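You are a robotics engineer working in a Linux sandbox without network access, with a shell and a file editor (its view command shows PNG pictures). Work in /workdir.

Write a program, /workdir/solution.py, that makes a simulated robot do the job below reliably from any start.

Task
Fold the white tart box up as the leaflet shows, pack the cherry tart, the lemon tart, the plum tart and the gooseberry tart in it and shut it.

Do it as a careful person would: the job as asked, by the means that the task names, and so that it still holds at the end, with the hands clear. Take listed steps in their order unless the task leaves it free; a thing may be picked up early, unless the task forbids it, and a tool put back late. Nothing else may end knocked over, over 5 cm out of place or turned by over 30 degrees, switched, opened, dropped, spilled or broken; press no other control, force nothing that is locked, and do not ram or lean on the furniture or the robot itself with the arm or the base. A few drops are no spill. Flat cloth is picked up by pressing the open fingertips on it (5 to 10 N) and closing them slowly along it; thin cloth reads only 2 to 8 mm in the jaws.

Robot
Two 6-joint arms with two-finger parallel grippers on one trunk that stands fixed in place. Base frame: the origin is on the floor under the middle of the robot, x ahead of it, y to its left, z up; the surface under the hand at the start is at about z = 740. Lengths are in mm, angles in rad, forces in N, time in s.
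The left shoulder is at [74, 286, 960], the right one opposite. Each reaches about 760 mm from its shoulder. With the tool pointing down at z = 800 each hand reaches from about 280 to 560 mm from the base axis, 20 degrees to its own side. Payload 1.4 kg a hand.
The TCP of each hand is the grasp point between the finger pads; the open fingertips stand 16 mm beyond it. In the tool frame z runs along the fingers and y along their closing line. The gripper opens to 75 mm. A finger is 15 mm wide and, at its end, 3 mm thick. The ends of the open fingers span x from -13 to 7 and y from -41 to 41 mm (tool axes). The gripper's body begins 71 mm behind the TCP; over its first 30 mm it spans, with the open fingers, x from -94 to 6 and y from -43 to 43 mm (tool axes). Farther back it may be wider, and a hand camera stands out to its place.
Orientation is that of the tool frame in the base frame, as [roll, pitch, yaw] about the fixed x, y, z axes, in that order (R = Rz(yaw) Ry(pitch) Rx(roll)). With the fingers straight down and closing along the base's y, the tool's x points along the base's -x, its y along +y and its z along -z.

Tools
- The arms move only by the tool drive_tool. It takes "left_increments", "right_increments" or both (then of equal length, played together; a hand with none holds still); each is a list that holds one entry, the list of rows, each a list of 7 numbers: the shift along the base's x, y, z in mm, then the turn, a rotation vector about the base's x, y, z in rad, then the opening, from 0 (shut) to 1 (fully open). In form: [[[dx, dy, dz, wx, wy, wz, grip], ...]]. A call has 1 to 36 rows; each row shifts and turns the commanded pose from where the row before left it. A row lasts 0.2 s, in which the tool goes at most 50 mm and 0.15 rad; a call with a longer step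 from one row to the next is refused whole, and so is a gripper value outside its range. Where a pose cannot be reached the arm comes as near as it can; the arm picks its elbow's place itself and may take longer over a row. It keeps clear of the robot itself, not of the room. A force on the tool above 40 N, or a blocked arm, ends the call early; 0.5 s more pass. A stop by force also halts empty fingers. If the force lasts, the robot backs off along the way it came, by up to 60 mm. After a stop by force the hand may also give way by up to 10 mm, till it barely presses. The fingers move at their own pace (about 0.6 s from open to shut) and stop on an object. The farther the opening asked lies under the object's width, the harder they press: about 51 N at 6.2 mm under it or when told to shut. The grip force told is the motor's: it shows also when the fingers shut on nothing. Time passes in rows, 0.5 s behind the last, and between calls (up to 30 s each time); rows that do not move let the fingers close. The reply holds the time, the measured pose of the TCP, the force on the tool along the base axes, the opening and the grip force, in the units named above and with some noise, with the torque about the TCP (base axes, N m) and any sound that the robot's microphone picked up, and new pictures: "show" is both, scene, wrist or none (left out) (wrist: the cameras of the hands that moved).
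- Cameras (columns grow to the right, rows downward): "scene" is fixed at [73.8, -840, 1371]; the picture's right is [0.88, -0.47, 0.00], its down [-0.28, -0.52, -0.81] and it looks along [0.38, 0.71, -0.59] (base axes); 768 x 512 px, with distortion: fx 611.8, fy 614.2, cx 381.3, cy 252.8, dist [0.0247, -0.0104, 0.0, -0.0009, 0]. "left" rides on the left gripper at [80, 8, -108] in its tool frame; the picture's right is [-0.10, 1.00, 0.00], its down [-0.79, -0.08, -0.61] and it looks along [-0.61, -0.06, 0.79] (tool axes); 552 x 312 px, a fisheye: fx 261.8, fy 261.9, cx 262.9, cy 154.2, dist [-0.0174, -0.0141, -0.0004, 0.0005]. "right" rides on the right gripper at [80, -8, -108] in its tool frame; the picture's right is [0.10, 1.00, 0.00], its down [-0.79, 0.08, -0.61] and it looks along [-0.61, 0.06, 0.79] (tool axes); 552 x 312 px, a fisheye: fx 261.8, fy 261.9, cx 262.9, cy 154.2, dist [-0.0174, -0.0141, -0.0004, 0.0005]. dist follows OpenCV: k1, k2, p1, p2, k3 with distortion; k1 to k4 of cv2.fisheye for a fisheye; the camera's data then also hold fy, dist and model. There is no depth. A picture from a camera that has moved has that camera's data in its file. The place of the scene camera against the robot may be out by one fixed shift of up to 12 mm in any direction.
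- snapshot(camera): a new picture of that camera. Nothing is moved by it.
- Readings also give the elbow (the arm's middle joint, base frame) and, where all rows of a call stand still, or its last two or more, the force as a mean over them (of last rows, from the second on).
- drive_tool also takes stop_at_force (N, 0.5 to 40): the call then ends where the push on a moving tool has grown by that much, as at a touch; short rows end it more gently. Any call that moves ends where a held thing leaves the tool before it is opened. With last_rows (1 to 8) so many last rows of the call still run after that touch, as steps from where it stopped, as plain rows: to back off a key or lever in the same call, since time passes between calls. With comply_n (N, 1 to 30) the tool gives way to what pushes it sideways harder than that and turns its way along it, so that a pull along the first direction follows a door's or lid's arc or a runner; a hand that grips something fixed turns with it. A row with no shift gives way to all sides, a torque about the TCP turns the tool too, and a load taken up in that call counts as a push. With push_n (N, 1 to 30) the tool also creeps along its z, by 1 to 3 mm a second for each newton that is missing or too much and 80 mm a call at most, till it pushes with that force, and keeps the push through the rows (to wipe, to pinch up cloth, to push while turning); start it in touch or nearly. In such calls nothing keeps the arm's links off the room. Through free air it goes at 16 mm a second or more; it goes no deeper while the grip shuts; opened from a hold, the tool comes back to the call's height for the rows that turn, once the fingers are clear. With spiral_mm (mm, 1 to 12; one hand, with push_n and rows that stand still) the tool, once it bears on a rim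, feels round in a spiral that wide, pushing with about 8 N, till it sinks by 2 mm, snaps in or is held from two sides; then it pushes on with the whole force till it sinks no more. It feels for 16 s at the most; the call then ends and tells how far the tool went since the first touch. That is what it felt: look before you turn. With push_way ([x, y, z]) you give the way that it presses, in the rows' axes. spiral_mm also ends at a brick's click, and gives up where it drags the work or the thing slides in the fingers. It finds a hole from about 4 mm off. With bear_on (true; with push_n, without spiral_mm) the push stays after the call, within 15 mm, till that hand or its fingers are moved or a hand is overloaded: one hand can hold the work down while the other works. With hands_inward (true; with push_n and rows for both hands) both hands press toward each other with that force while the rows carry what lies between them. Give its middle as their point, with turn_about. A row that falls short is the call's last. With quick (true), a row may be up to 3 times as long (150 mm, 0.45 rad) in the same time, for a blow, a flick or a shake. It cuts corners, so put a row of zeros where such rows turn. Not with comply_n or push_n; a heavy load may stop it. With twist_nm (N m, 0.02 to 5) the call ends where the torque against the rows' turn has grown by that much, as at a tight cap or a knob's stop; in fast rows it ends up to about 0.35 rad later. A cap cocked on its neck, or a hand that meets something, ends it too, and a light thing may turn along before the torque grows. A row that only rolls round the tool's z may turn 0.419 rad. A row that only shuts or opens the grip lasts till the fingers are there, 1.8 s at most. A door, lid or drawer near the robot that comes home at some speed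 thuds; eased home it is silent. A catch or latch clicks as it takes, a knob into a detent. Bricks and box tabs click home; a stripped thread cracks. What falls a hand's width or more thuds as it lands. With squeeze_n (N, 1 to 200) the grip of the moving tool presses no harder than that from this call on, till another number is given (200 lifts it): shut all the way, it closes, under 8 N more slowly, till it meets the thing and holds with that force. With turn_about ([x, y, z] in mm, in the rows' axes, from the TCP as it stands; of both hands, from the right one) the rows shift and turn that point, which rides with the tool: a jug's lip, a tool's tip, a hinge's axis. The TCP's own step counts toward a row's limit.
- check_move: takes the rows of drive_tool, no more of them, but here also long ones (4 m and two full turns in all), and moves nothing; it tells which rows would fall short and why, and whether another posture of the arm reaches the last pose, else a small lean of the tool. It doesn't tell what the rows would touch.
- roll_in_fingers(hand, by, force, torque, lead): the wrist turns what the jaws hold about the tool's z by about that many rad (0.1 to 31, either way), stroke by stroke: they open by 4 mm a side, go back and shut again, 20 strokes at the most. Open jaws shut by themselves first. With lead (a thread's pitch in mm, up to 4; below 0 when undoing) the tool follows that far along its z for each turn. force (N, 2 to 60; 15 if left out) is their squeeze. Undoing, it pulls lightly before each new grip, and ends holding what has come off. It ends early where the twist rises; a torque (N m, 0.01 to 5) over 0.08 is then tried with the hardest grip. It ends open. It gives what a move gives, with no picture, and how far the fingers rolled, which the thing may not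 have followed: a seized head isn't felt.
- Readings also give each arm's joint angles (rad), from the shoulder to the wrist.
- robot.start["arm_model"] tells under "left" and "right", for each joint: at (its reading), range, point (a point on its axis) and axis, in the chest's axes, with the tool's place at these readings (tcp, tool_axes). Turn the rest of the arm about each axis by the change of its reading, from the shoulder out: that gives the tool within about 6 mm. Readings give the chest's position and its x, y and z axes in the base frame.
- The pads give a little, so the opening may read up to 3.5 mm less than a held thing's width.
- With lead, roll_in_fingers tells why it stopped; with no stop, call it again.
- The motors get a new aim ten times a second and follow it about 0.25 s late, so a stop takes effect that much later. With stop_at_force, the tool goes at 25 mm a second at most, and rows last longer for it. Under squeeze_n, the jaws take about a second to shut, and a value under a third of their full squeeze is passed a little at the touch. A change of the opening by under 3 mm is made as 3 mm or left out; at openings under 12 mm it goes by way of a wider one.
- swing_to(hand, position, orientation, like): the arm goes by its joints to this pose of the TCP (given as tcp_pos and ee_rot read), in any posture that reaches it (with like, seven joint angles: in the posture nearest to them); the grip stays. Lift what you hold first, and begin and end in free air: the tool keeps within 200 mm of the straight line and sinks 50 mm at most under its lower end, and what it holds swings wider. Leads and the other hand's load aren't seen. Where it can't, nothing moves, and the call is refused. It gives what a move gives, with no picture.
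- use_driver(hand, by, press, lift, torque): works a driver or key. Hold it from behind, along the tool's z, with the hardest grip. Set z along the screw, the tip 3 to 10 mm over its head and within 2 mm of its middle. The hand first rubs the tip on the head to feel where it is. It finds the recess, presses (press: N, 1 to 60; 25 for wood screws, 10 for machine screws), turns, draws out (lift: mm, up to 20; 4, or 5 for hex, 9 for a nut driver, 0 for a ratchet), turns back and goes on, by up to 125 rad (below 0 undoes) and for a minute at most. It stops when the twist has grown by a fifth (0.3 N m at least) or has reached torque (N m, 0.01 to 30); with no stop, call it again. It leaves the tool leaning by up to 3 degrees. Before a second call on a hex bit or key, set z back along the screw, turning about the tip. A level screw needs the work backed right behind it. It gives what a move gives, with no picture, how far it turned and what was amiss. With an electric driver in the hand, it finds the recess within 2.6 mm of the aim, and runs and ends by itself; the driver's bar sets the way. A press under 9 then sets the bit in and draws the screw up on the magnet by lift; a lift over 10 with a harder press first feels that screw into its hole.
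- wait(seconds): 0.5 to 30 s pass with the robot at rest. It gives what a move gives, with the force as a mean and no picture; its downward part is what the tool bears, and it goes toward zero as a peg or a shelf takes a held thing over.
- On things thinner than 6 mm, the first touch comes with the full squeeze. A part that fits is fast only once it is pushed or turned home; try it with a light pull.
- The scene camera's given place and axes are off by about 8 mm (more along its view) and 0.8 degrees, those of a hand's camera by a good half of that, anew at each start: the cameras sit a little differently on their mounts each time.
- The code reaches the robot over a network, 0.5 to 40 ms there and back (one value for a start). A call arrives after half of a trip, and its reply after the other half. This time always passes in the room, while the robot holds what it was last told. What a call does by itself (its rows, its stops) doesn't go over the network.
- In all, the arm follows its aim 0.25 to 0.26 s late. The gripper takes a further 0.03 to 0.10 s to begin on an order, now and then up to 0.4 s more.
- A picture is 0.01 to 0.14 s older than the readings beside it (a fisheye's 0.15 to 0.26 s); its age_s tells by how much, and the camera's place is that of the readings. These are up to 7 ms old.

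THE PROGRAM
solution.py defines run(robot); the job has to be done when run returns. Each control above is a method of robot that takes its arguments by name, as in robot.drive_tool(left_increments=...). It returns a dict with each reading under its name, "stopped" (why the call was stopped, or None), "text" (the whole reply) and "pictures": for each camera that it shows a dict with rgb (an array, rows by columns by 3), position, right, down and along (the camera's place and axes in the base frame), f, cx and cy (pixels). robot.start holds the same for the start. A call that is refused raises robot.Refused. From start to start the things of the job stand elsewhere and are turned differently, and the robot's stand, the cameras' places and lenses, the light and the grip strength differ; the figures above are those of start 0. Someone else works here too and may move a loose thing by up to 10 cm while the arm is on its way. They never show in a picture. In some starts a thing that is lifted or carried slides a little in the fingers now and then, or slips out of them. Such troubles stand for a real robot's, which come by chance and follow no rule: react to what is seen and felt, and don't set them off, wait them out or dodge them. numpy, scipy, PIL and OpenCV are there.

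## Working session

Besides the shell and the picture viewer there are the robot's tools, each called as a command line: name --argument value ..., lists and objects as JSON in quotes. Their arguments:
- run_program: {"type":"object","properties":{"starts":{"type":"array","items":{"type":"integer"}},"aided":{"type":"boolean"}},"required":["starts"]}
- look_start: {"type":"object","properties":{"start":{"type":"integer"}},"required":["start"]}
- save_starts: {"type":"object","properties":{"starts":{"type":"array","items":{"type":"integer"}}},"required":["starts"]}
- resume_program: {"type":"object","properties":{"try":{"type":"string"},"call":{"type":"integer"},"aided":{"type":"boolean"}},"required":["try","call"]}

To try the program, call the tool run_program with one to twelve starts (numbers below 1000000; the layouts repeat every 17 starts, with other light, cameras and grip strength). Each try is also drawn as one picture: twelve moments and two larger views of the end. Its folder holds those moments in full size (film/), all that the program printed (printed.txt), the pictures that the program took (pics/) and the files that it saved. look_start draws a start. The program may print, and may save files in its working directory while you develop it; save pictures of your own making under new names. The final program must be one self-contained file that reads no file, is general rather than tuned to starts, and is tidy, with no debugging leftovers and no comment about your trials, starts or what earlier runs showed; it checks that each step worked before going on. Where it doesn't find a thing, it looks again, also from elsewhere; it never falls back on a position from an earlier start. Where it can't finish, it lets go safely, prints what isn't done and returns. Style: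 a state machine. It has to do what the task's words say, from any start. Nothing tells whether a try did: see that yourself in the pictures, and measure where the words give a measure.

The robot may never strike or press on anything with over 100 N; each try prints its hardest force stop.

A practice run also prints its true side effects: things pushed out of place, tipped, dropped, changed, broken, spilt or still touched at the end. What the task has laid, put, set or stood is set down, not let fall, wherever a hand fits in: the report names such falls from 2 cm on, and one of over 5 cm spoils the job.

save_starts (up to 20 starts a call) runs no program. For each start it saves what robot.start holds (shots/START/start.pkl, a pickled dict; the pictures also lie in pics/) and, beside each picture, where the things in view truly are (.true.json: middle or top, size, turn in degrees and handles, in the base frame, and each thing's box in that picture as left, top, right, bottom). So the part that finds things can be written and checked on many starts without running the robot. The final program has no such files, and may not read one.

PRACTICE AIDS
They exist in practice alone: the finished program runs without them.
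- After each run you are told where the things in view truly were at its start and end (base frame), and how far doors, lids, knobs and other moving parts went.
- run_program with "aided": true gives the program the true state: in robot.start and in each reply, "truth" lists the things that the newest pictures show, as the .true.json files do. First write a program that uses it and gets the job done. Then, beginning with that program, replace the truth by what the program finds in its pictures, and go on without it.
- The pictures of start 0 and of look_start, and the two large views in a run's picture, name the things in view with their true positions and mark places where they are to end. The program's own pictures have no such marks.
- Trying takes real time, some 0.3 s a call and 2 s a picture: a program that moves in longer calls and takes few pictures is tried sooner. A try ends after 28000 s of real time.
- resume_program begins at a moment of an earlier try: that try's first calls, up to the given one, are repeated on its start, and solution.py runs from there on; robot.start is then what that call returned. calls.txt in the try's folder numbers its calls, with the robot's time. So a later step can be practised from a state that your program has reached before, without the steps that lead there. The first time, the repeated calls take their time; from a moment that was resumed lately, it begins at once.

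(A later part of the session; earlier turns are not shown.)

```bash
cd /workdir; cat runs/100_start24/log.txt | cut -c1-220 | head -150
```

```text
#871 t1820 pack the tarts
    room 40 (plum,right,35,30,75) (plum,right,-26,30,75)
    #878 spot_tart  p~(632 -190)d(+8 -4) tilt180 C(359 -49)d(+4 -4)in(-36 -40 z12) L(429 16)d(+4 -4)in(32 27 z12) G(363 14)d(+5 -4)in(-35 23 z12)
    #883 spot_tart  p~(626 -193)d(+2 -7) tilt180 C(359 -49)d(+4 -4)in(-36 -40 z12) L(429 16)d(+4 -4)in(32 27 z12) G(363 14)d(+5 -4)in(-35 23 z12)
#889 t1845 pack the tarts
    room 40 (plum,right,36,30,75) (plum,right,-26,30,75)
    #893 spot_tart  p~(630 -197)d(+6 -11) tilt180 C(359 -49)d(+4 -4)in(-36 -40 z12) L(429 16)d(+4 -4)in(32 27 z12) G(363 14)d(+5 -4)in(-35 23 z12)
    #898 spot_tart  p~(627 -195)d(+3 -9) tilt180 C(359 -49)d(+4 -4)in(-36 -40 z12) L(429 16)d(+4 -4)in(32 27 z12) G(363 14)d(+5 -4)in(-35 23 z12)
    carry (239 -174 49) (-2 -447 49)
    grip [-3.  0.  0.] w46.6
    #919 spot_tart  p~(378 -464)d(-2 -14) tilt180 C(359 -49)d(+4 -4)in(-36 -40 z12) L(429 16)d(+4 -4)in(32 27 z12) G(363 14)d(+5 -4)in(-35 23 z12)
#919 t1877 pack the tarts
    #923 spot_tart  C(359 -49)d(+4 -4)in(-36 -40 z12) L(429 16)d(+4 -4)in(32 27 z12) G(363 14)d(+5 -4)in(-35 23 z12)
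    UPSET in spot_tart < _ < <lambda> < pick_up
#925 t1887 find the tarts
    #932 l q0.69 (392 -6 y-2) d(+4 -4 -0.7) fr=90/88 ri=83/83 in=96/100 ba=44/44 li=14/13 fl=?/54 NS=89/89 NFE=?/93 NBE=90/91 NW=?/85 FS=89/89 FFE=?/90 FBE=86/86 FW=85/86
    #932 count_packed  C(359 -49)d(+4 -4)in(-36 -40 z12) L(429 14)d(+4 -6)in(32 27 z12) G(363 14)d(+5 -4)in(-35 23 z12)
    #970 find_tarts  p~(375 -462)d(-5 -12) tilt180 C(359 -49)d(+4 -4)in(-36 -40 z12) L(429 14) G(363 14)d(+5 -4)in(-35 23 z12)
#970 t1941 pack the tarts
    #974 spot_tart  C(359 -49)d(+4 -4)in(-36 -40 z12) L(429 14) G(363 14)d(+5 -4)in(-35 23 z12)
    UPSET in spot_tart < _ < <lambda> < pick_up
#976 t1950 find the tarts
    #983 l q0.71 (392 -6 y-2) d(+4 -4 -0.7)
    #983 count_packed  C(359 -49)d(+4 -4)in(-36 -40 z12) L(429 14)d(+4 -6)in(32 27 z12) G(363 14)d(+5 -4)in(-35 23 z12)
    #1021 find_tarts  p~(375 -464)d(-5 -14) tilt180 C(359 -49)d(+4 -4)in(-36 -40 z12) L(429 14)d(+4 -6)in(32 27 z12) G(363 14)d(+5 -4)in(-35 23 z12)
#1021 t2004 pack the tarts
    #1025 spot_tart  C(359 -49)d(+4 -4)in(-36 -40 z12) L(429 14)d(+4 -6)in(32 27 z12) G(363 14)d(+5 -4)in(-35 23 z12)
    UPSET in spot_tart < _ < <lambda> < pick_up
#1027 t2013 find the tarts
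END #1036 t2028 (392 -6 y-2) d(+4 -4 -0.7) fr=90/88 ri=83/83 in=96/100 ba=?/44 li=?/13 fl=54/54 NS=89/90 NFE=?/93 NBE=90/91 NW=85/85 FS=89/89 FFE=?/90 FBE=86/86 FW=85/86
```

```bash
cd /workdir/w; wc src/*.py; cat src/f_steps.py
```

```text
   226   1363   9393 src/a_arm.py
   499   3417  26042 src/b_see.py
   114    775   6122 src/b_table.py
   121    642   5534 src/c_move.py
   505   3510  24909 src/d_plan.py
   259   1639  13665 src/e_job.py
   609   3067  28716 src/f_steps.py
  2333  14413 114381 total


# ---------------------------------------------------------------- the steps

DRAG_SHARE = 0.6
TOUCH = 2.3
LOCKED = {'front': (90, 2), 'rim': (81, 2), 'inner': (99, 2), 'near side': (89, 2), 'far side': (89, 2),
          'near front ear': (90, 2), 'far front ear': (90, 2)}
SPRUNG = [{'front': (front, 6), 'rim': (rim, 3), 'inner': (inner, 6)}
          for front in (18, 34, 52) for rim, inner in ((3, 33), (5, 58), (36, 72))]
LID_POSES = [{'back': (87, 2), 'lid': (85, 4), 'flap': (93, 3)}] + [
    {'back': (back, 7), 'lid': (lid, 7), 'flap': (flap, 8)}
    for back in (28, 44, 60, 75) for lid in (14, 30, 46, 62) for flap in (50, 78)]


class Folder(Worker):
    """The steps of the job. Each makes one attempt, and tells whether the step is seen to be done."""

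    def __init__(self, robot):
        super().__init__(robot)
        self.goal = None
        self.bite, self.bitten, self.topped_up = None, Counter(), Counter()
        self.presses = self.lid_presses = 0
        self.grasp_pitch = 0

    def find_things(self):
        box = self.box
        self.survey(200, 44)
        for hand, v in (('right', -150), ('left', 20)):
            self.park(other(hand))
            for yaw, height in ((25, 110), (-15, 60)):
                way = Way(box.at(-30, v, height), box.R @ ori(yaw * self.arms[hand].side, 10), OPEN)
                self.go({hand: self.above(hand, way, height)})
                box.see_carton(hand, self.view(hand))
        self.find_tarts(chart=True)
        nearest = np.clip(self.table.edge + 88, 369, 416)
        self.goal = min((vec(nearest + x, y, TABLE) for x in range(0, 34, 11) for y in range(-25, 36, 15)), key=self.drawback)
        return True

    def needs_drag(self, goal):
        """The blank is still flat, and lies too far off for a side to be raised."""
        origin = self.box.origin
        return (not handles(self.box) and np.linalg.norm((goal - origin)[:2]) > 45
                and (origin[0] > 495 or self.cramped or self.bitten.total() > 8))

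    def sweep(self, goal):
        """The carton's edges on its way to a place, where it stands square to the robot. A drag does not turn it."""
        box, unturned = self.box, DRAG_SHARE * self.needs_drag(goal)
        return np.array([box.moved(k * (goal - box.origin), -np.interp(k, (unturned, 1), (0, box.yaw))).marks()
                         for k in np.linspace(0, 1, 12)])

    def in_the_way(self, goal):
        sweep = self.sweep(goal)
        away = lambda foot: np.linalg.norm(sweep - foot, axis=2).min(1) - TART_RADIUS
        return [name for name, foot in self.table.tarts.items()
                if not self.in_carton(foot) and (away(foot)[-1] < 30 or away(foot)[2:].min() < 8)]

    def drawback(self, goal):
        """What speaks against working at a place: the arms' reach, the leaflet and the tarts."""
        return (abs(goal[0] - 380) / 15 + max(0, goal[0] - 402) / 5 + abs(goal[1] - 5) / 30 + len(self.in_the_way(goal))
                + max(0, 50 - self.table.from_leaflet(self.sweep(goal)[-1]).min()) / 8)

    def misplaced(self):
        if not handles(self.box):
            return self.needs_drag(self.goal)
        off = np.linalg.norm((self.goal - self.box.origin)[:2]) + 2.5 * abs(self.box.yaw)
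        return off > (8 if self.cramped else 42) or bool(self.cramped and self.in_the_way(self.goal))

    def grip_card(self, plan, ways, **pace):
        """Shuts the jaws on a panel. If there is none between them, the folds that it hangs on are in doubt."""
        hand, box = plan.hand, self.box
        self.settle({hand: plan.near})
        self.follow({hand: ways}, squeeze_n=CARD_SQUEEZE, **pace)
        if plan.panel and not 1 < self.arms[hand].opening < 8:
            self.follow({hand: [plan.near] * 3 + [plan.hover]}, step=12)
            for fold in FOLDS:
                if fold.index in PANELS[plan.panel].chain and not (self.locked() and fold.name in LOCKED):
                    box.expect(fold.name, box[fold.name], 10, (max(box[fold.name] - 45, 0), 105))
            raise Upset

    def lead(self, plan, seconds):
        """Takes a panel in the jaws, leads it on, and holds it there till its crease has set."""
        self.grip_card(plan, plan.take)
        self.follow({plan.hand: plan.work}, step=10)
        self.robot.wait(seconds=seconds)
        self.release(plan)

    def move_carton(self):
        """Sets aside a tart that is in the way or, once none is, slides the carton to its place."""
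        for name in self.in_the_way(self.goal)[:1]:
            return self.move_tart(name, self.asides)
        return self.carry_carton() if handles(self.box) else self.drag_blank()

    def drag_blank(self):
        box = self.box
        shift = DRAG_SHARE * (self.goal - box.origin) * (1, 1, 0)
        plan = self.choose(drags(box, shift))
        hand = plan.hand
        self.park(other(hand))
        self.go({hand: plan.hover._replace(opening=OPEN)})
        self.look(hand)
        plan = Drag(box, shift, *plan.variant)
        self.grip_card(plan, plan.take, step=6)
        self.push_along(hand, plan.work, 11)
        box.origin = box.origin + shift - self.arms[hand].shortfall(plan.work[-1])[0] * (1, 1, 0)
        self.release(plan)
        box.loosen(shift=10, yaw=4)
        self.cramped = False
        self.look(hand)

    def carry_carton(self):
        box = self.box
        plan = self.choose(carries(box, self.goal))
        hand = plan.hand
        self.park(other(hand))
        self.go({hand: plan.hover})
        self.look(hand)
        plan = Carry(box, self.goal, *plan.variant)
        self.follow({hand: [plan.hover, blend(plan.near, plan.hover, 0.6)]})
        self.grip_card(plan, plan.take)
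        self.follow({hand: plan.work}, step=10, twist=0.04)
        self.settle({hand: plan.work[-1]})
        self.release(plan, 15)
        box.origin, box.R = self.goal + (box.origin[2] - TABLE) * Z, turn(Z, -box.yaw) @ box.R
        box.loosen(shift=8, yaw=4, folds=1)
        self.cramped = False
        self.look(hand)

    def crease(self, names, wanted):
        """Bites a panel over, unless it already stands up by itself.

        A bite that gains nothing gives way to another, and a panel that stays just short is let be in the end.
        """
        box, plan = self.box, self.bite
        plan = Bite(box, plan.name, *plan.variant) if plan and plan.name in names else None
        fresh = lambda plan: self.bitten[plan.attempt] < 3
        if not plan or self.room(plan) < 12 or not fresh(plan):
            plan = self.choose(filter(fresh, group) for group in bites(box, [plan.name] if plan else names))
        self.bite, name, hand = plan, plan.name, plan.hand
        self.park(other(hand))
        self.go({hand: plan.hover})
        self.look(hand)
        start = reach_and_bend(box, name)[1]
        if start > wanted - 2 * self.topped_up[name, wanted]:
            return True
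        plan = Bite(box, name, *plan.variant)
        if self.room(plan) < 0:
            return False
        self.bitten[plan.attempt] += 1
        self.topped_up[name, wanted] += start > wanted - 8
        self.follow({hand: [plan.hover]})
        self.settle({hand: plan.near})
        bent = self.follow({hand: plan.land}, step=8) and self.follow({hand: plan.work}, step=8, squeeze_n=plan.squeeze)
        if bent and (plan.reached > 120 or name == 'rim'):
            self.robot.wait(seconds=25)
        if not (bent and self.follow({hand: plan.leave}, step=10, squeeze_n=200)):
            self.back_off({hand: plan.leave[-1]})
        box.loosen(shift=5, yaw=2, folds=0.5)
        rest = max(start, rest_angle(plan.reached))
        if name == 'rim':
            box.expect('rim', 0.1 * rest, 3)
            box.expect('inner', 0.9 * rest, 8, (-3, 0.9 * rest + 18))
        else:
            box.expect(name, rest, 10, (max(start - 27, 0), rest + 18))
        return False

    def raise_side(self, name):
        return self.box[name] > 78 and not self.box.ranges or self.crease([name], 78)

    @contextlib.contextmanager
    def team_up(self, helpers, groups):
        """One hand presses the carton down, and the other comes to where its work begins."""
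        box, (hold, plan) = self.box, self.choose_pair(helpers, groups)
        self.park(plan.hand)
        self.go({hold.hand: hold.hover})
        self.look(hold.hand)
        hold, stood = type(hold)(box, *hold.variant), {name: box[name] for name in hold.touched}
        self.follow({hold.hand: [hold.hover, blend(hold.near, hold.hover, 0.55)]})
        self.grip_card(hold, hold.take, step=6, twist=0.05)
        for name in stood:
            box.expect(name, 90, 2)
        try:
            self.go({plan.hand: plan.hover})
            yield hold, plan
        finally:
            self.release(hold, 15)
            box.loosen(shift=3, yaw=1.5, folds=1)
            for name, angle in stood.items():
                box.expect(name, angle, 3)

    def fold_ear(self, name):
        box = self.box
        if box[name] > 80 and not box.ranges:
            return True
        places = {'left': (40, 112, 170), 'right': (-40, -120, -230)}
        with self.team_up(lambda hand: holds(box, hand, places[hand]), ear_twists(box, name)) as (_, plan):
            hand = plan.hand
            self.look(hand)
            plan = EarTwist(box, name, *plan.variant)
            self.follow({hand: [plan.hover, plan.near._replace(at=plan.near.at + 30 * Z)]})
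            self.lead(plan, 20)
        box.expect(name, 85, 10, (0, 110))
        self.look(hand)
        self.topped_up[name] += 1
        return box[name] > 83 - 3 * self.topped_up[name]

    def lift(self, wall, places):
        """Raises a wall by a panel that hangs on it."""
        box = self.box
        with self.team_up(lambda hand: holds(box, hand, places, 15), lifts(box, wall)) as (_, plan):
            hand = plan.hand
            self.look(hand)
            plan = Lift(box, wall, *plan.variant)
            self.follow({hand: [plan.hover, blend(plan.near, plan.hover, 0.55)]})
            self.lead(plan, 15)
        return plan

    def raise_front(self):
        box = self.box
        if box['front'] < 20:
            rest, inner = self.lift('front', (-30, -50)).rest, box['inner']
            box.guesses = [{'front': (front, 4), 'rim': (box['rim'], 2), 'inner': (bent, 6)} for front, bent in (
                (rest, min(inner, 0.4 * inner + 32)), (rest / 2, inner), (box['front'], inner))]
            self.view_front()
        return box['front'] >= 20

    def view_front(self):
        """Looks at the front wall from outside and above, where its three folds can be told apart."""
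        box = self.box
        self.park('right')
        self.go({'left': self.above('left', Way(box.at(-50, 185, 0), box.R @ turn(X, -42) @ ori(0, -5), OPEN), 100)})
        self.look('left')

    def crease_back(self):
        box = self.box
        if box['back'] < 10:
            plan = self.lift('back', (20, 35))
            wing = plan.panel
            box.expect('back', plan.rest, 8, (0, 48))
            box.expect(wing, box[wing], 8, (box[wing] - 24, box[wing] + 9))
            self.look(plan.hand)
        return box['back'] >= 10

    def lock_front(self):
        """The side that leans out more is held upright, which gives the front wall a firm stop."""
        box = self.box
        if self.locked():
            return True
        sides = [name for name in SIDES if box[name] < min(box[side] for side in SIDES) + 1.5]
        with self.team_up(lambda hand: braces(box, sides, hand), wall_rolls(box)) as (brace, plan):
            hand = plan.hand
            self.look(hand)
            plan = WallRoll(box, *plan.variant)
            if not (self.roll_wall(plan) and self.follow({brace.hand: [brace.ease]}) and self.press_tabs(plan)):
                self.open_up(hand)
                self.back_off({hand: plan.leave[-1]})
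        if self.clicks > 1:
            box.guesses = [LOCKED]
            self.look(hand)
        else:
            box.guesses = [LOCKED] + SPRUNG
            self.view_front()
        return self.locked()

    def locked(self):
        """The front wall stands by itself, and its tabs have clicked or will go no deeper."""
        return self.box['front'] > 80 and (self.clicks > 1 or self.presses > 2)

    def roll_wall(self, plan):
        """Rolls the inner wall down and pinches it, again and again until the hand has sunk right over the wall."""
        hand = plan.hand
        if plan.stand:
            self.clicks = self.presses = 0
        self.follow({hand: [plan.hover._replace(opening=45)] * 2})
        self.settle({hand: plan.near})
        going = self.push_along(hand, plan.stand, 12, squeeze_n=CARD_SQUEEZE)
        for first in (0, 1, 1, 1):
            going = going and self.push_along(hand, plan.roll[first:], 18) and self.insist({hand: plan.pinch}, step=8)
            if self.arms[hand].shortfall(plan.pinch[0])[0][2] > -9:
                break
        return going

    def press_tabs(self, plan):
        """Presses on the rim while the jaws ease their hold on the walls, until both tabs have clicked."""
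        hand = plan.hand
        self.presses += 1
        going = self.insist({hand: plan.tilt}, step=8, twist=0.06)
        for way in plan.press:
            if going and self.clicks < 2:
                going = self.insist({hand: [way] * 5})
        return going and self.insist({hand: plan.tilt[:1]}) and self.insist({hand: plan.leave}, step=12, squeeze_n=200)

    def raise_lid(self):
        box = self.box
        if box['back'] > 34:
            return True
        leaning = lambda hand: [hold for hold in holds(box, hand, (45,), 15) if abs(hold.variant[4]) > 20]
        with self.team_up(leaning, lid_pushes(box, False)) as (_, plan):
            plan = LidPush(box, False, *plan.variant)
            self.follow({plan.hand: [plan.hover, plan.near] + plan.work + [plan.home]}, step=12)
            self.robot.wait(seconds=25)
            self.release(plan, 15)
        box.guesses = [{'back': (back, 7), 'lid': (15, 8)} for back in (44, 54, 32, 18)]
        self.park(plan.hand)
        self.view_inside()
        return box['back'] > 34

    def view_inside(self):
        self.park('right')
        self.go({'left': self.above('left', Way(self.box.at(10, 30, 0), self.box.R @ ori(-60, 0), OPEN), 135)})
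        self.count_packed('left', self.look('left'))

    def asides(self, name, arm, pitch):
        """Ways to set a tart down on bare table, off the carton's path and apart from the other tarts."""
        foot, spots = self.table.tarts[name], self.table.free_spots(50)[::7]
        others = [at for key, at in self.table.tarts.items() if key != name] + [arm.root]
        spots = spots[(cdist(spots, self.sweep(self.goal)[:, ::4].reshape(-1, 3)).min(1) > TART_RADIUS + 55)
                      & (cdist(spots, others).min(1) > 105)]
        reach = np.linalg.norm((spots - arm.root)[:, :2], axis=1)
        cost = np.linalg.norm(spots - foot, axis=1) + 2 * np.maximum(np.abs(reach - 400 - 1.5 * pitch) - 50, 0)
        return [plan for spot in spots[np.argsort(cost)[:30:6]] for plan in grasps(spot, name, arm, pitch, OPEN, (0,))]

    def slots(self, name, arm, pitch):
        """Ways to set a tart down in a slot that no other tart is in."""
        others = [foot for key, foot in self.table.feet().items() if key != name] + [arm.root]
        feet = [foot for foot in map(self.box.at, SLOTS) if cdist([foot], others).min() > 2 * TART_RADIUS + 1]
        return [plan for foot in feet for plan in boxed_grasps(self.box, foot, name, arm, pitch)]

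    def tart_moves(self, name, places):
        """Pairs of a grasp and a way to set the tart down, with the hand as upright as its reach allows.

        A tart that takes a very slanted hand is only brought nearer.
        """
        foot = self.table.tarts[name]
        arm = self.arms['left' if foot[1] > self.box.origin[1] else 'right']
        for pitch in (5, 18, -12, 30, 40, 50, 58):
            takes = self.ranked(boxed_grasps(self.box, foot, name, arm, pitch) if self.in_carton(foot)
                                else grasps(foot, name, arm, pitch, OPEN))
            puts = self.ranked((places if pitch < 45 else self.asides)(name, arm, pitch)) if takes else []
            yield [(min(takes[0][0], room), (takes[0][1], put)) for room, put in puts[:1]]

    def move_tart(self, name, places):
        take, put = self.accept(self.tart_moves(name, places), 14)
        if self.pick_up(take):
            self.set_down(put)

    def pick_up(self, take):
        """Lifts a tart, unless it turns out to stand elsewhere or higher than it was thought to.

        Fingertips that touch the table would stick and then shut with a jerk, so such a grasp is given up.
        """
        name, hand, arm, tarts = take.tart, take.hand, self.arms[take.hand], self.table.tarts
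        self.park(other(hand))
        self.go({hand: take.hover})
        if self.spot_tart(hand, name) > 25:
            return None
        take = type(take)(tarts[name], *take.variant)
        self.settle({hand: take.near})
        if take.variant[3] < 35 and self.spot_tart(hand, name) > 12:
            return None
        take = type(take)(tarts[name], *take.variant)
        self.follow({hand: [take.near]})
        self.settle({hand: take.down})
        if arm.borne < TOUCH:
            self.close_on_tart(arm)
        if arm.borne >= TOUCH:
            tarts[name] = take.foot + np.clip(2.5 - arm.shortfall(take.down)[0][2], 2.5, 7) * Z
            self.follow({hand: [arm.here()._replace(opening=take.down.opening)] * 4 + [take.near]})
            return None
        arm.holding, self.grasp_pitch = name, take.variant[3]
        del tarts[name]
        self.check_grip(arm)
        self.follow({hand: [take.down._replace(at=take.down.at + 25 * Z)]}, step=12)
        return take

    def close_on_tart(self, arm):
        self.follow({arm.name: [arm.here()._replace(opening=0)] * 12}, squeeze_n=TART_SQUEEZE)

    def let_down(self, hand, way):
        """Eases the held tart onto what is under it, and opens the jaws."""
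        arm = self.arms[hand]
        self.check_grip(arm)
        self.settle({hand: way._replace(at=way.at + 6 * Z)})
        self.follow({hand: [way] * 3}, step=3)
        if np.linalg.norm(arm.shortfall(way)[0]) > 12:
            raise Upset
        arm.holding = None
        self.follow({hand: [way] * 4})

    def check_grip(self, arm):
        """Waits for the jaws to come to rest on the tart; upsets the step if it is not between them."""
        for _ in range(5):
            if 36 < arm.opening < 56 and arm.grip > 0.7:
                return
            self.follow({arm.name: [arm.here()] * 5})
        self.dropped[arm.holding], arm.holding = arm.tcp * (1, 1, 0) + TABLE * Z, None
        self.follow({arm.name: [arm.here()._replace(opening=OPEN)] * 4})
        raise Upset

    def set_down(self, put):
        box, name, hand, arm = self.box, put.tart, put.hand, self.arms[put.hand]
        boxed, spot = self.in_carton(put.foot), (put.foot - box.origin) @ box.R
        self.park(other(hand))
        self.check_grip(arm)
        over = put.hover if boxed else put.near
        self.carry(hand, over)
        self.check_grip(arm)
        self.go({hand: over})
        view = self.look(hand) if boxed else self.view(hand)
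        put = Grasp(box.at(spot) if boxed else put.foot, *put.variant, self.grip_point(hand, view))
        self.follow({hand: [put.hover if boxed else put.near]})
        self.settle({hand: put.near})
        self.let_down(hand, put.down)
        self.follow({hand: [put.near, put.hover]}, step=15)
        self.table.tarts[name] = put.foot
        if boxed:
            self.view_inside()
        else:
            self.spot_tart(hand, name)

    def grip_point(self, hand, view):
        """Where the middle of the held tart's top is in the tool's frame."""
        arm = self.arms[hand]
        tcp, R = arm.forward(arm.true_joints())[:2]
        foot, score = self.table.match(hand, view, arm.holding, tcp + R @ GRIP - TART_HEIGHT * Z, 24)
        slid = (foot + TART_HEIGHT * Z - tcp) @ R - GRIP
        return GRIP + unit(slid) * max(0, np.linalg.norm(slid) - 4) * (score > 0.5)

    def flip_places(self, name, arm, pitch):
        """Ways to set a tart down where the hand has room to lean both ways."""
        spots = self.table.free_spots(50)[::19]
        spots = spots[np.argsort(np.linalg.norm(spots - vec(370, 440 * arm.side, TABLE), axis=1))[:8]]
        return [plan for spot in spots for plan in grasps(spot, name, arm, pitch, OPEN, (0,))]

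    def turn_over(self, name):
        """Sets a tart that lies face down on its base again, after taking it to where there is room for that."""
        options = self.ranked(flips(self.table.tarts[name], name))
        if not options or options[0][0] < 10 - 5 * self.topped_up[name]:
            self.topped_up[name] += 1
            return self.move_tart(name, self.flip_places)
        plan = self.pick_up(options[0][1])
        if plan:
            hand, arm = plan.hand, self.arms[plan.hand]
            self.follow({hand: plan.tip}, twist=0.08)
            self.let_down(hand, plan.on_edge)
            self.follow({hand: [plan.anew]}, twist=0.06)
            self.settle({hand: plan.anew})
            self.close_on_tart(arm)
            arm.holding = name
            self.check_grip(arm)
            self.follow({hand: plan.stand}, twist=0.08)
            self.let_down(hand, plan.upright)
            self.follow({hand: plan.leave}, step=15)
            self.table.upturned.discard(name)
            self.table.tarts[name] = plan.foot
            self.spot_tart(hand, name)

    def pack(self):
        """Sees to one more tart: first one that stands askew in the carton, then the farthest, last one face down."""
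        tarts, upturned = self.table.tarts, self.table.upturned
        reach = lambda foot: min(np.linalg.norm(foot - arm.root) for arm in self.arms.values())
        name = max(tarts, key=lambda name: (name not in upturned, self.in_carton(tarts[name]), reach(tarts[name])),
                   default=None)
        if name in upturned:
            self.turn_over(name)
        elif name:
            self.move_tart(name, self.slots)
        return len(self.table.packed) == len(FILLINGS)

    def lid_down(self):
        return self.box['back'] + self.box['lid'] > 160

    def shut(self):
        """Sees from behind how the lid stands; tucks it in if it is open, and else presses it home."""
        box = self.box
        box.guesses = [{}] + LID_POSES
        self.park('left')
        self.go({'right': self.lookout('right', *box.at(20, -250, 0)[:2], -10, 0)})
        self.look('right')
        self.park('right')
        return self.press_lid() if self.lid_down() else self.tuck_lid()

    def tuck_lid(self):
        box = self.box
        stop, push = self.choose_pair(lambda hand: stops(box, hand), lid_pushes(box, True))
        tuck = self.choose(tucks(box))
        self.go({stop.hand: stop.hover})
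        self.look(stop.hand)
        stop, push, tuck = Stop(box, *stop.variant), LidPush(box, True, *push.variant), Tuck(box, *tuck.variant)
        self.follow({stop.hand: [stop.hover, stop.near]})
        self.settle({stop.hand: stop.press})
        self.go({push.hand: push.hover})
        going = (self.follow({push.hand: [push.near] + push.work[:4]}, step=12)
                 and self.push_along(push.hand, push.work[4:] + [push.home], 7))
        self.release(stop, 20)
        if going:
            self.swing({tuck.hand: tuck.hover._replace(at=tuck.hover.at + 50 * box.R @ Y)})
            self.follow({tuck.hand: [tuck.hover]})
            self.settle({tuck.hand: tuck.near})
            backing = lambda way: push.home._replace(force=box.R @ Y * max(0, -way.force @ box.R @ Y - 1))
            all(self.follow({tuck.hand: [way], push.hand: [backing(way)]}, step=6) for way in tuck.work)
        self.release(push, 15)
        if going:
            self.release(tuck)
        self.follow({h: [self.above(h, arm.here(), 230)] for h, arm in self.arms.items()})
        box.loosen(shift=6, yaw=2, folds=1)
        self.lid_presses = 0

    def press_lid(self):
        box = self.box
        plan = self.choose(lid_presses(box))
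        self.go({plan.hand: plan.hover})
        box.guesses = [{'back': (88, 1.5), 'lid': (lid, 3), 'flap': (180 - lid, 3)} for lid in (84, 89, 94)]
        self.look(plan.hand)
        if self.lid_presses and box['back'] + box['lid'] > 179 - 2 * self.lid_presses:
            return True
        plan = LidPress(box, *plan.variant)
        self.follow({plan.hand: [plan.hover, plan.near]})
        self.push_along(plan.hand, plan.work, 12)
        self.robot.wait(seconds=25)
        self.release(plan)
        box.loosen(shift=2, yaw=1)
        self.lid_presses += 1


# ---------------------------------------------------------------- the state machine

# The main line of states: what each is to do, the step with its arguments, and how often it may be tried.
STATES = [('find the things', Folder.find_things, (), 2),
          ('raise a side', Folder.crease, (SIDES, 50), 18),
          *[('raise the ' + name, Folder.raise_side, (name,), 18) for name in SIDES],
          *[('fold in the ' + name, Folder.fold_ear, (name,), 6) for name in EARS],
          ('crease the inner wall', Folder.crease, (['rim'], 58), 18),
          ('raise the front wall', Folder.raise_front, (), 6),
          ('lock the front wall', Folder.lock_front, (), 6),
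          *[('fold the ' + name, Folder.crease, ([name], 83), 18) for name in WINGS],
          ('fold the flap', Folder.crease, (['flap'], 45), 18),
          ('crease the back wall', Folder.crease_back, (), 6),
          ('raise the lid', Folder.raise_lid, (), 5),
          ('pack the tarts', Folder.pack, (), 36),
          ('shut the lid', Folder.shut, (), 14)]
DETOURS = {'find the carton again': 30, 'put the tart down': 8, 'find the tarts': 9, 'bring the carton within reach': 20}


class Job(Folder):
    """Goes through STATES in their order, by way of a detour whenever the carton or a tart is out of place."""

    def __init__(self, robot):
        super().__init__(robot)
        self.stage = 0
        self.tries = Counter()

    def next_state(self):
        carrying = [arm for arm in self.arms.values() if arm.holding]
        if self.stage and not self.carton_seen:
            return 'find the carton again', Job.survey, (140, 28)
        if carrying:
            return 'put the tart down', Job.put_down, (carrying[0],)
        if self.stage and len(self.table.feet()) < len(FILLINGS):
            return 'find the tarts', Job.seek_tarts, ()
        if self.stage and not (self.box.ranges or self.lid_down()) and self.misplaced():
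            return 'bring the carton within reach', Job.move_carton, ()
        return STATES[self.stage][:3]

    def seek_tarts(self):
        if self.box['back'] > 34:
            self.view_inside()
        if len(self.table.feet()) < len(FILLINGS):
            self.find_tarts()

    def put_down(self, arm, anywhere=False):
        """Sets down a tart that is still in the hand: in the carton if that can be done, or else on the table."""
        pitch = self.grasp_pitch
        self.table.tarts[arm.holding] = arm.tcp * (1, 1, 0) + TABLE * Z
        anywhere |= self.box['back'] < 34 or arm.holding in self.table.upturned or self.tries['put the tart down'] > 3
        groups = [self.slots, self.asides][anywhere:]
        put = self.choose(places(arm.holding, arm, pitch) for places in groups)
        del self.table.tarts[arm.holding]
        self.set_down(put)

    def advance(self):
        name, step, arguments = self.next_state()
        self.tries[name] += 1
        if self.tries[name] > DETOURS.get(name, STATES[self.stage][3]):
            raise Trouble('could not ' + name)
        try:
            if step(self, *arguments) and name not in DETOURS:
                self.stage, self.cramped = self.stage + 1, False
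        except Upset:
            self.withdraw()
        self.unmoved &= step is Job.survey

    def work(self):
        try:
            while self.stage < len(STATES):
                self.advance()
            print('The box is folded, packed and shut.')
        except (Trouble, self.robot.Refused) as trouble:
            print('Stopped: %s. Not done: %s.' % (trouble, ', '.join(state[0] for state in STATES[self.stage:])))
        self.withdraw()
        for hand, arm in self.arms.items():
            with contextlib.suppress(Upset):
                if arm.holding:
                    self.put_down(arm, anywhere=True)
            self.park(hand)


def run(robot):
    Job(robot).work()
```

```bash
cd /workdir/w; cat src/b_table.py src/e_job.py
```

```text
# ---------------------------------------------------------------- the table and the tarts

# Tints are the logarithms of red over green and of green over blue. These are taken from the table's wood.
PASTRY = vec(0.01, 0.2)
FILLINGS = {'cherry': vec(1.2, -0.3), 'lemon': vec(-0.15, 1.0), 'plum': vec(0.45, -0.75), 'gooseberry': vec(-0.43, 0.72)}
TART_RADIUS, TART_HEIGHT, FILLING_HEIGHT = 26.5, 20.0, 17.5
CELL = 6.0


def grid(xs, ys, z):
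    return np.dstack([*np.meshgrid(xs, ys, indexing='ij'), np.full((len(xs), len(ys)), z)])


def ring(step, inner, outer, toward=(0, 0)):
    """Weights for the mean over a ring, or over that half of it which lies toward a side."""
    side = np.arange(-round(outer / step) - 1, round(outer / step) + 2) * step
    r = np.hypot(side, side[:, None])
    weight = np.clip((np.minimum(r - inner, outer - r)) / step + 0.5, 0, 1) * (grid(side, side, 0)[..., :2] @ toward >= 0)
    return np.float32(weight / weight.sum())


class Table:
    """What the cameras have shown of the table: bare wood, white things beside the carton, and the tarts' feet."""

    def __init__(self, box):
        self.box = box
        self.cells = grid(np.arange(170, 830, CELL), np.arange(-660, 661, CELL), TABLE)
        self.bare, self.white = np.zeros((2, *self.cells.shape[:2]), bool)
        self.jumps, self.pairs = np.zeros((2, len(self.cells) - 2))
        self.edge = self.cells[0, 0, 0]
        self.wood = {}
        self.tarts, self.packed = {}, {}
        self.upturned = set()

    def in_slots(self):
        return {name: self.box.at(spot) for name, spot in self.packed.items()}

    def feet(self):
        """The feet of all tarts whose place is known, loose or packed."""
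        return {**self.tarts, **self.in_slots()}

    def tint(self, hand, view):
        if hand not in self.wood:
            self.wood[hand] = np.median(view.tint[(view.card < 0.05) & (view.hidden == 0)], 0)
        return view.tint - self.wood[hand]

    def pixels(self, hand, view, spots):
        axes, eye = self.box.camera(hand)
        return view.project((spots - eye) @ axes)

    def chart(self, hand, view):
        pixels, tint = self.pixels(hand, view, self.cells), self.tint(hand, view)
        clear = view.sample(view.hidden, pixels, 1) < 0.1
        red, yellow = (view.sample(cv2.blur(tint[..., k], (3, 3)), pixels) for k in (0, 1))
        carton = np.zeros(clear.shape, np.uint8)
        for outline in self.box.outlines():
            cv2.fillConvexPoly(carton, np.int32((outline - self.cells[0, 0])[:, 1::-1] / CELL + 0.5), 1)
        clear &= cv2.dilate(carton, np.ones((7, 7))) == 0
        wood = clear & (np.abs(red - 0.8 * yellow) < 0.2) & (red + yellow > -0.4)
        self.bare |= wood
        self.white |= cv2.morphologyEx(np.uint8(clear & (view.sample(view.card, pixels) > 0.7)),
                                       cv2.MORPH_OPEN, np.ones((3, 3))) > 0
        self.trace_edge(wood[2:] & clear[:-2], np.hypot(red[2:] - red[:-2], yellow[2:] - yellow[:-2]) > 0.1)

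    def trace_edge(self, pairs, jumps):
        """The table's near edge is the line across it along which the tint jumps from that of wood to another."""
        self.pairs += pairs.sum(1)
        self.jumps += (pairs & jumps).sum(1)
        x = self.cells[1:-1, 0, 0]
        share = self.jumps / (self.pairs + 60) * (x < 360)
        self.edge = x[share.argmax() if share.max() > 0.45 else 0]

    def from_leaflet(self, spots):
        """How far spots are from the leaflet, which leans back from its foot."""
        foot = self.white & ~self.bare & (self.cells[..., 0] > 450) & (np.abs(self.cells[..., 1]) < 450)
        away = cv2.distanceTransform(np.uint8(~foot), cv2.DIST_L2, 5) * CELL
        below = (spots - self.cells[0, 0]) @ np.array([[0, 1], [1, 0], [0, -0.4]]) / CELL
        return View.sample(away, below.reshape(1, -1, 2), 500).reshape(spots.shape[:-1])

    def free_spots(self, margin):
        bare = cv2.morphologyEx(np.uint8(self.bare), cv2.MORPH_CLOSE, np.ones((11, 11))) & ~self.white
        bare[self.cells[..., 0] <= self.edge] = 0
        return self.cells[cv2.distanceTransform(np.pad(bare, 1), cv2.DIST_L2, 5)[1:-1, 1:-1] * CELL > margin]

    def match(self, hand, view, name, around, reach):
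        """The foot of the best likeness of a tart within reach of a place and at its height, and how good it is."""
        step = 1.5 if reach < 200 else 2.5
        side = np.arange(-reach - 30, reach + 31, step)
        upright = name in FILLINGS and name not in self.upturned
        top = (FILLING_HEIGHT if upright else TART_HEIGHT) * Z
        spots = grid(around[0] + side, around[1] + side, around[2]) + top
        pixels = self.pixels(hand, view, spots)
        mean = lambda image, *shape: cv2.filter2D(view.sample(image, pixels), -1, ring(step, *shape),
                                                  borderType=cv2.BORDER_CONSTANT)
        if upright:
            filling, pastry = self.colours(hand, view, name)
            score = ((mean(filling, 11, 20) - mean(filling, 20.5, 29) - 0.3 * mean(filling, -9, 4))
                     * (2 * mean(pastry, 21.5, 25)).clip(0, 1))
        else:
            foil, away = view.card * np.clip((view.light - 0.3) / 0.15, 0, 1), (around - self.box.camera(hand)[1])[:2]
            score = (mean(foil, -9, 20) - mean(foil, 21.5, 27, away) - 1.5 * mean(view.card, 36, 46)
                     - 2 * (1 - mean(1 - view.hidden, 20, 32, away)))
        best = np.unravel_index(np.argmax(score), score.shape)
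        return spots[best] - top, score[best]

    def colours(self, hand, view, name):
        """How much each pixel looks like a tart's filling, and whether it could be pastry."""
        tint, colour = self.tint(hand, view) - PASTRY, FILLINGS[name] - PASTRY
        along, aside = (tint @ (c / (colour @ colour)) for c in (colour, colour[::-1] * (1, -1)))
        nearest = tint @ unit(colour) >= np.max([tint @ unit(c - PASTRY) for c in FILLINGS.values()], 0)
        return (nearest * np.clip((along - 1.2 * np.abs(aside) - 0.15) / 0.45, 0, 1),
                (np.abs(tint[..., 0]) < 0.25) & (tint[..., 1] > -0.3))


# ---------------------------------------------------------------- planning and looking

def gap(a, b):
    """The least distance between the hulls of the two arms, each in several postures."""
    return (cdist(a.reshape(-1, 3), b.reshape(-1, 3))
            - np.tile(HULL_RADIUS, len(a))[:, None] - np.tile(HULL_RADIUS, len(b))).min()


def beyond(*parts):
    return np.linalg.norm(np.maximum(parts, 0), axis=0)


CARD_SQUEEZE, TART_SQUEEZE = 28, 3
TRAVEL_HEIGHTS, CARRY_HEIGHTS = (110, 165, 220, 275), (48, 85)
APPROACHES = ([[spot] for spot in ((0, 150), (90, 150), (-90, 150), (150, 30), (-150, 30), (175, -30))]
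              + [[(u, -250), (u, v)] for u in (150, 175, 200, 225, -150, -175) for v in (-90, -20)])
CARTON_LOOKOUTS = ((400, 190), (340, 230), (440, 170))
TABLE_LOOKOUTS = ((350, 200, -10, -20), (260, 300, 0, -20), (450, 380, 0, 20), (400, 230, -10, 0),
                  (350, 420, 15, -20), (480, 250, 0, 30), (380, 300, -25, 10))


class Worker(Rig):
    """Chooses among plans, travels between them, and looks for the carton and the tarts."""

    def __init__(self, robot):
        super().__init__(robot)
        self.carton_seen = False
        self.cramped = False
        self.unmoved = False
        self.rounds = 0
        self.dropped = {}

    def clearance(self, arm, hulls, touched=(), tart=None):
        """The least distance from an arm in these postures to its shoulder, the leaflet, the tarts and the carton."""
        x, y, z = np.moveaxis(hulls, -1, 0)
        gaps = [self.table.from_leaflet(hulls) + 15,
                beyond(np.hypot(x - arm.root[0], y - arm.root[1]) - 62, 860 - z) + 99 * (HULL_LINK > 0),
                z - TABLE + 99 * (HULL[:, 5] != 0) + 8]
        gaps += [beyond(np.hypot(x - foot[0], y - foot[1]) - TART_RADIUS, z - foot[2] - TART_HEIGHT) + 6
                 for name, foot in self.table.feet().items() if name != tart]
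        return min((np.array(gaps) - HULL_RADIUS).min(), self.box.gap(hulls, touched))

    def room(self, plan):
        """The least margin, roughly in mm, that a plan keeps to the arm's limits and to what is around."""
        arm, least, hulls, told = self.arms[plan.hand], 40, [], []
        for way in plan.ways():
            q, torque, room = arm.solve(way)
            pins = way.force[2] < -4 and way.at[2] < TABLE + 15
            least = min(least, room, way.at[0] - self.table.edge - 3 if pins else room)
            if least < 0:
                return least
            hulls.append(arm.hull(q, way.opening))
            told += [arm.hull(arm.told(q, torque), way.opening)] if torque.any() else []
        plan.hulls = np.array(hulls + told)
        trunk = beyond(plan.hulls[..., 0] - 170, np.abs(plan.hulls[..., 2] - 825) - 40) - HULL_RADIUS
        return min(least, trunk.min(), self.clearance(arm, np.array(hulls), plan.touched, getattr(plan, 'tart', None)))

    def ranked(self, plans):
        return sorted((x for x in ((self.room(p), p) for p in plans) if x[0] > 0), key=lambda x: -x[0])

    def accept(self, options, enough):
        """The best option of the first group that has one with room enough, or else the best of all."""
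        most, best = 0, None
        for group in options:
            most, best = max([(most, best)] + list(group), key=lambda x: x[0])
            if most > enough:
                break
        if not best:
            self.cramped = True
            raise Upset
        return best

    def choose(self, groups, enough=12):
        return self.accept((self.ranked(group) for group in groups), enough)

    def choose_pair(self, helpers, groups, enough=12):
        """Plans for a helping hand and a working hand that leave room for each other."""
        helping = functools.cache(lambda hand: self.ranked(helpers(hand)))
        return self.accept(([(min(room, spare, gap(helper.hulls, plan.hulls)), (helper, plan))
                             for room, plan in self.ranked(group)[:6] for spare, helper in helping(other(plan.hand))]
                            for group in groups), enough)

    def above(self, hand, way, height):
        """The way point lifted to a height, and drawn back as far as the arm needs for that."""
        way = way._replace(at=way.at + Z * max(0, TABLE + height - way.at[2]), force=np.zeros(3))
        inward = unit((self.arms[hand].root - way.at) * (1, 1, 0))
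        for back, lean in sorted(itertools.product(range(0, 130, 10), range(0, 41, 4)), key=lambda x: x[0] + 3 * x[1]):
            drawn = way._replace(at=way.at + back * inward, R=turn(np.cross(Z, inward), lean) @ way.R)
            if self.arms[hand].solve(drawn)[2] > 6:
                return drawn
        return way

    def passage(self, hand, start, goal):
        """The two ends of a swing that is high enough to clear the carton."""
        arm, options = self.arms[hand], []
        for height in TRAVEL_HEIGHTS:
            ends = [self.above(hand, way, height) for way in (start, goal)]
            hulls = [arm.hull(q, OPEN) for q in np.linspace(*(arm.solve(way)[0] for way in ends), 14)]
            options.append((self.box.gap(np.array(hulls), ()), ends))
            if options[-1][0] > 32:
                break
        return max(options, key=lambda x: x[0])[1]

    def go(self, goals):
        now = {h: self.arms[h].here(goals[h].point) for h in goals}
        if any(np.linalg.norm(now[h].at - g.at) > 45 or np.linalg.norm(rotvec(now[h].R @ g.R.T)) > 0.5
               for h, g in goals.items()):
            ends = {h: self.passage(h, now[h], g) for h, g in goals.items()}
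            self.follow({h: [ends[h][0]] for h in goals})
            self.swing({h: ends[h][1] for h in goals})
        laden = any(arm.holding for arm in self.arms.values())
        self.follow({h: [g, g] for h, g in goals.items()}, squeeze_n=TART_SQUEEZE if laden else 200)

    def routes(self, hand, goal, height):
        """Routes at this height: to a place on the table, or to the carton's side and only there up and over it."""
        start = self.arms[hand].here(goal.point)
        low = lambda way: self.above(hand, way._replace(at=way.at * (1, 1, 0)), height)
        if not self.in_carton(goal.at):
            yield Route(hand, [start, low(start), low(goal), goal])
        for spots, yaw in itertools.product(APPROACHES, range(-90, 121, 30)):
            vias = [low(start._replace(at=self.box.at(*spot, 0), R=turn(Z, yaw) @ start.R)) for spot in spots]
            yield Route(hand, [start, low(start), *vias, self.above(hand, vias[-1], goal.at[2] - TABLE - 25), goal])

    def carry(self, hand, goal):
        """Takes a tart along low and over the table, by the shortest route that keeps it off the carton and the others."""
        things = np.vstack([self.box.marks()] + [foot + 25 * Z for foot in self.table.feet().values()])
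        away = np.r_[[42] * len(OWNER), [60] * len(self.table.feet())]
        nearest = min(self.table.edge + 30, self.arms[hand].here(goal.point).at[0], goal.at[0]) - 1
        for slack, height in itertools.product((0, 5), CARRY_HEIGHTS * (not self.in_carton(self.arms[hand].tcp))):
            for route in sorted(self.routes(hand, goal, height), key=lambda route: route.length):
                line = np.array([way.at for way in route.ways()])
                if (line[:, 0].min() > nearest and (cdist(line, things) > away - slack).all()
                        and self.room(route) > 5 - slack and self.box.gap(route.hulls, ()) > 12 - slack):
                    return self.follow({hand: route.corners})

    def park(self, *hands):
        goals = {h: Way(vec(290, 400 * arm.side, 960), ori(0, 10), OPEN) for h, arm in self.arms.items()
                 if h in hands and (arm.tcp[2] < 950 or arm.tcp[1] * arm.side < 350)}
        if goals:
            self.go(goals)

    def open_up(self, *hands):
        """Opens the jaws where they are, so that they take no card along."""
        self.follow({h: [self.arms[h].here()._replace(opening=max(AJAR, self.arms[h].asked))] * 4 for h in hands})

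    def withdraw(self):
        """Lifts the hands off whatever they are at."""
        self.open_up(*HANDS)
        self.follow({h: [self.above(h, arm.here(), 110)] for h, arm in self.arms.items()})

    def release(self, plan, step=12):
        """Takes a hand off its work, whatever stops it on the way."""
        if not self.follow({plan.hand: plan.leave}, step=step):
            self.open_up(plan.hand)
            self.back_off({plan.hand: plan.leave[-1]})

    def back_off(self, goals):
        """Takes hands that were stopped into free air, and finds out where their commands stand."""
        self.swing(goals)
        self.settle(goals)

    def lookout(self, hand, x, y, yaw, pitch):
        arm = self.arms[hand]
        for height in (200, 250, 300):
            way = self.above(hand, Way(vec(x, y, TABLE), ori(yaw * arm.side, pitch), OPEN), height)
            if self.box.gap(arm.hull(arm.solve(way)[0], OPEN)[None], ()) > 60:
                break
        return way

    def look(self, hand):
        """Finds the carton in a picture; upsets the step if it is not about where it was thought to be."""
        box, view = self.box, self.view(hand)
        before = copy.copy(box)
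        if not box.see_carton(hand, view, FAIR_FIT if self.unmoved else GOOD_FIT):
            box.search({hand: view}, 70, 16)
            if not box.see_carton(hand, view, CLEAR_FIT):
                box.origin, box.R = before.origin, before.R
                self.carton_seen = False
        if not self.carton_seen or np.linalg.norm(box.origin - before.origin) > 30 or abs(box.yaw - before.yaw) > 10:
            raise Upset
        return view

    def survey(self, reach, twist):
        """Finds the carton anew, from high up and with every hand that is free."""
        box, arms = self.box, {h: arm for h, arm in self.arms.items() if not arm.holding}
        for x, y in CARTON_LOOKOUTS:
            self.go({h: self.lookout(h, x, box.at(0, -60, 0)[1] + y * arm.side, -10, 0) for h, arm in arms.items()})
            views, before = {h: self.view(h) for h in arms}, copy.copy(box)
            box.search(views, reach, twist)
            self.carton_seen = any([box.see_carton(h, views[h]) for h in arms])
            if self.carton_seen:
                self.unmoved = np.linalg.norm(box.origin - before.origin) < 8 and abs(box.yaw - before.yaw) < 3
                return self.park(*arms)
            box.origin, box.R = before.origin, before.R
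        raise Trouble('the carton is not to be seen')

    def find_tarts(self, chart=False):
        """Looks over the table from more and more places, until all tarts that are not packed have been seen.

        One that has left the jaws may lie face down near there; a fair view of its filling counts for more than that.
        """
        table, best = self.table, {}
        wanted = [name for name in FILLINGS if name not in table.packed]
        aside, self.rounds = (0, 1, -1)[self.rounds % 3], self.rounds + 1
        table.upturned.clear()
        for count, (x, y, yaw, pitch) in enumerate(TABLE_LOOKOUTS):
            self.go({h: self.lookout(h, x, (y + 45 * abs(aside)) * a.side, yaw + 20 * aside, pitch)
                     for h, a in self.arms.items()})
            for hand in HANDS:
                view = self.view(hand)
                if chart:
                    table.chart(hand, view)
                for name in wanted:
                    sightings = [(*table.match(hand, view, name, vec(480, 0, TABLE), 620), False)]
                    if name in self.dropped:
                        foot, score = table.match(hand, view, None, self.dropped[name], 220)
                        sightings.append((foot, 0.3 + score / 4, True))
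                    for foot, score, upturned in sightings:
                        if score > best.get(name, (0.4,))[0]:
                            best[name] = score, foot, upturned
            if count >= 3 * chart and len(best) == len(wanted) and min(seen[0] for seen in best.values()) > 0.65:
                break
        table.tarts = {name: foot for name, (_, foot, _) in best.items()}
        table.upturned = {name for name, (_, _, upturned) in best.items() if upturned}
        self.park(*HANDS)

    def spot_tart(self, hand, name):
        """Finds a tart near its known place in a new picture; gives how far it was from there."""
        table, view = self.table, self.view(hand)
        before = table.tarts.pop(name)
        foot, score = table.match(hand, view, name, before, 130)
        shift = np.linalg.norm(foot - before)
        if score < (0.15 if shift < 25 else 0.4):
            raise Upset
        table.tarts[name] = foot
        if name in table.upturned:
            self.dropped[name] = foot
        return shift

    def in_carton(self, foot):
        return np.abs((foot - self.box.origin) @ self.box.R)[:2].max() < 75

    def count_packed(self, hand, view):
        """Notes which tarts stand in their slots, and where the others in the carton are.

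        They may stand farther from their slots once no more room is needed for another.
        """
        box, table, spots = self.box, self.table, {}
        for name in FILLINGS:
            foot, score = table.match(hand, view, name, box.at(0, 0, CARD), 75)
            if score > 0.28 and self.in_carton(foot):
                table.packed.pop(name, None)
                table.tarts[name], spots[name] = foot, (foot - box.origin) @ box.R
        for name, spot in spots.items():
            if cdist([spot], SLOTS).min() < (12 if len(spots) == len(FILLINGS) else 9):
                table.packed[name] = spot
                del table.tarts[name]
```

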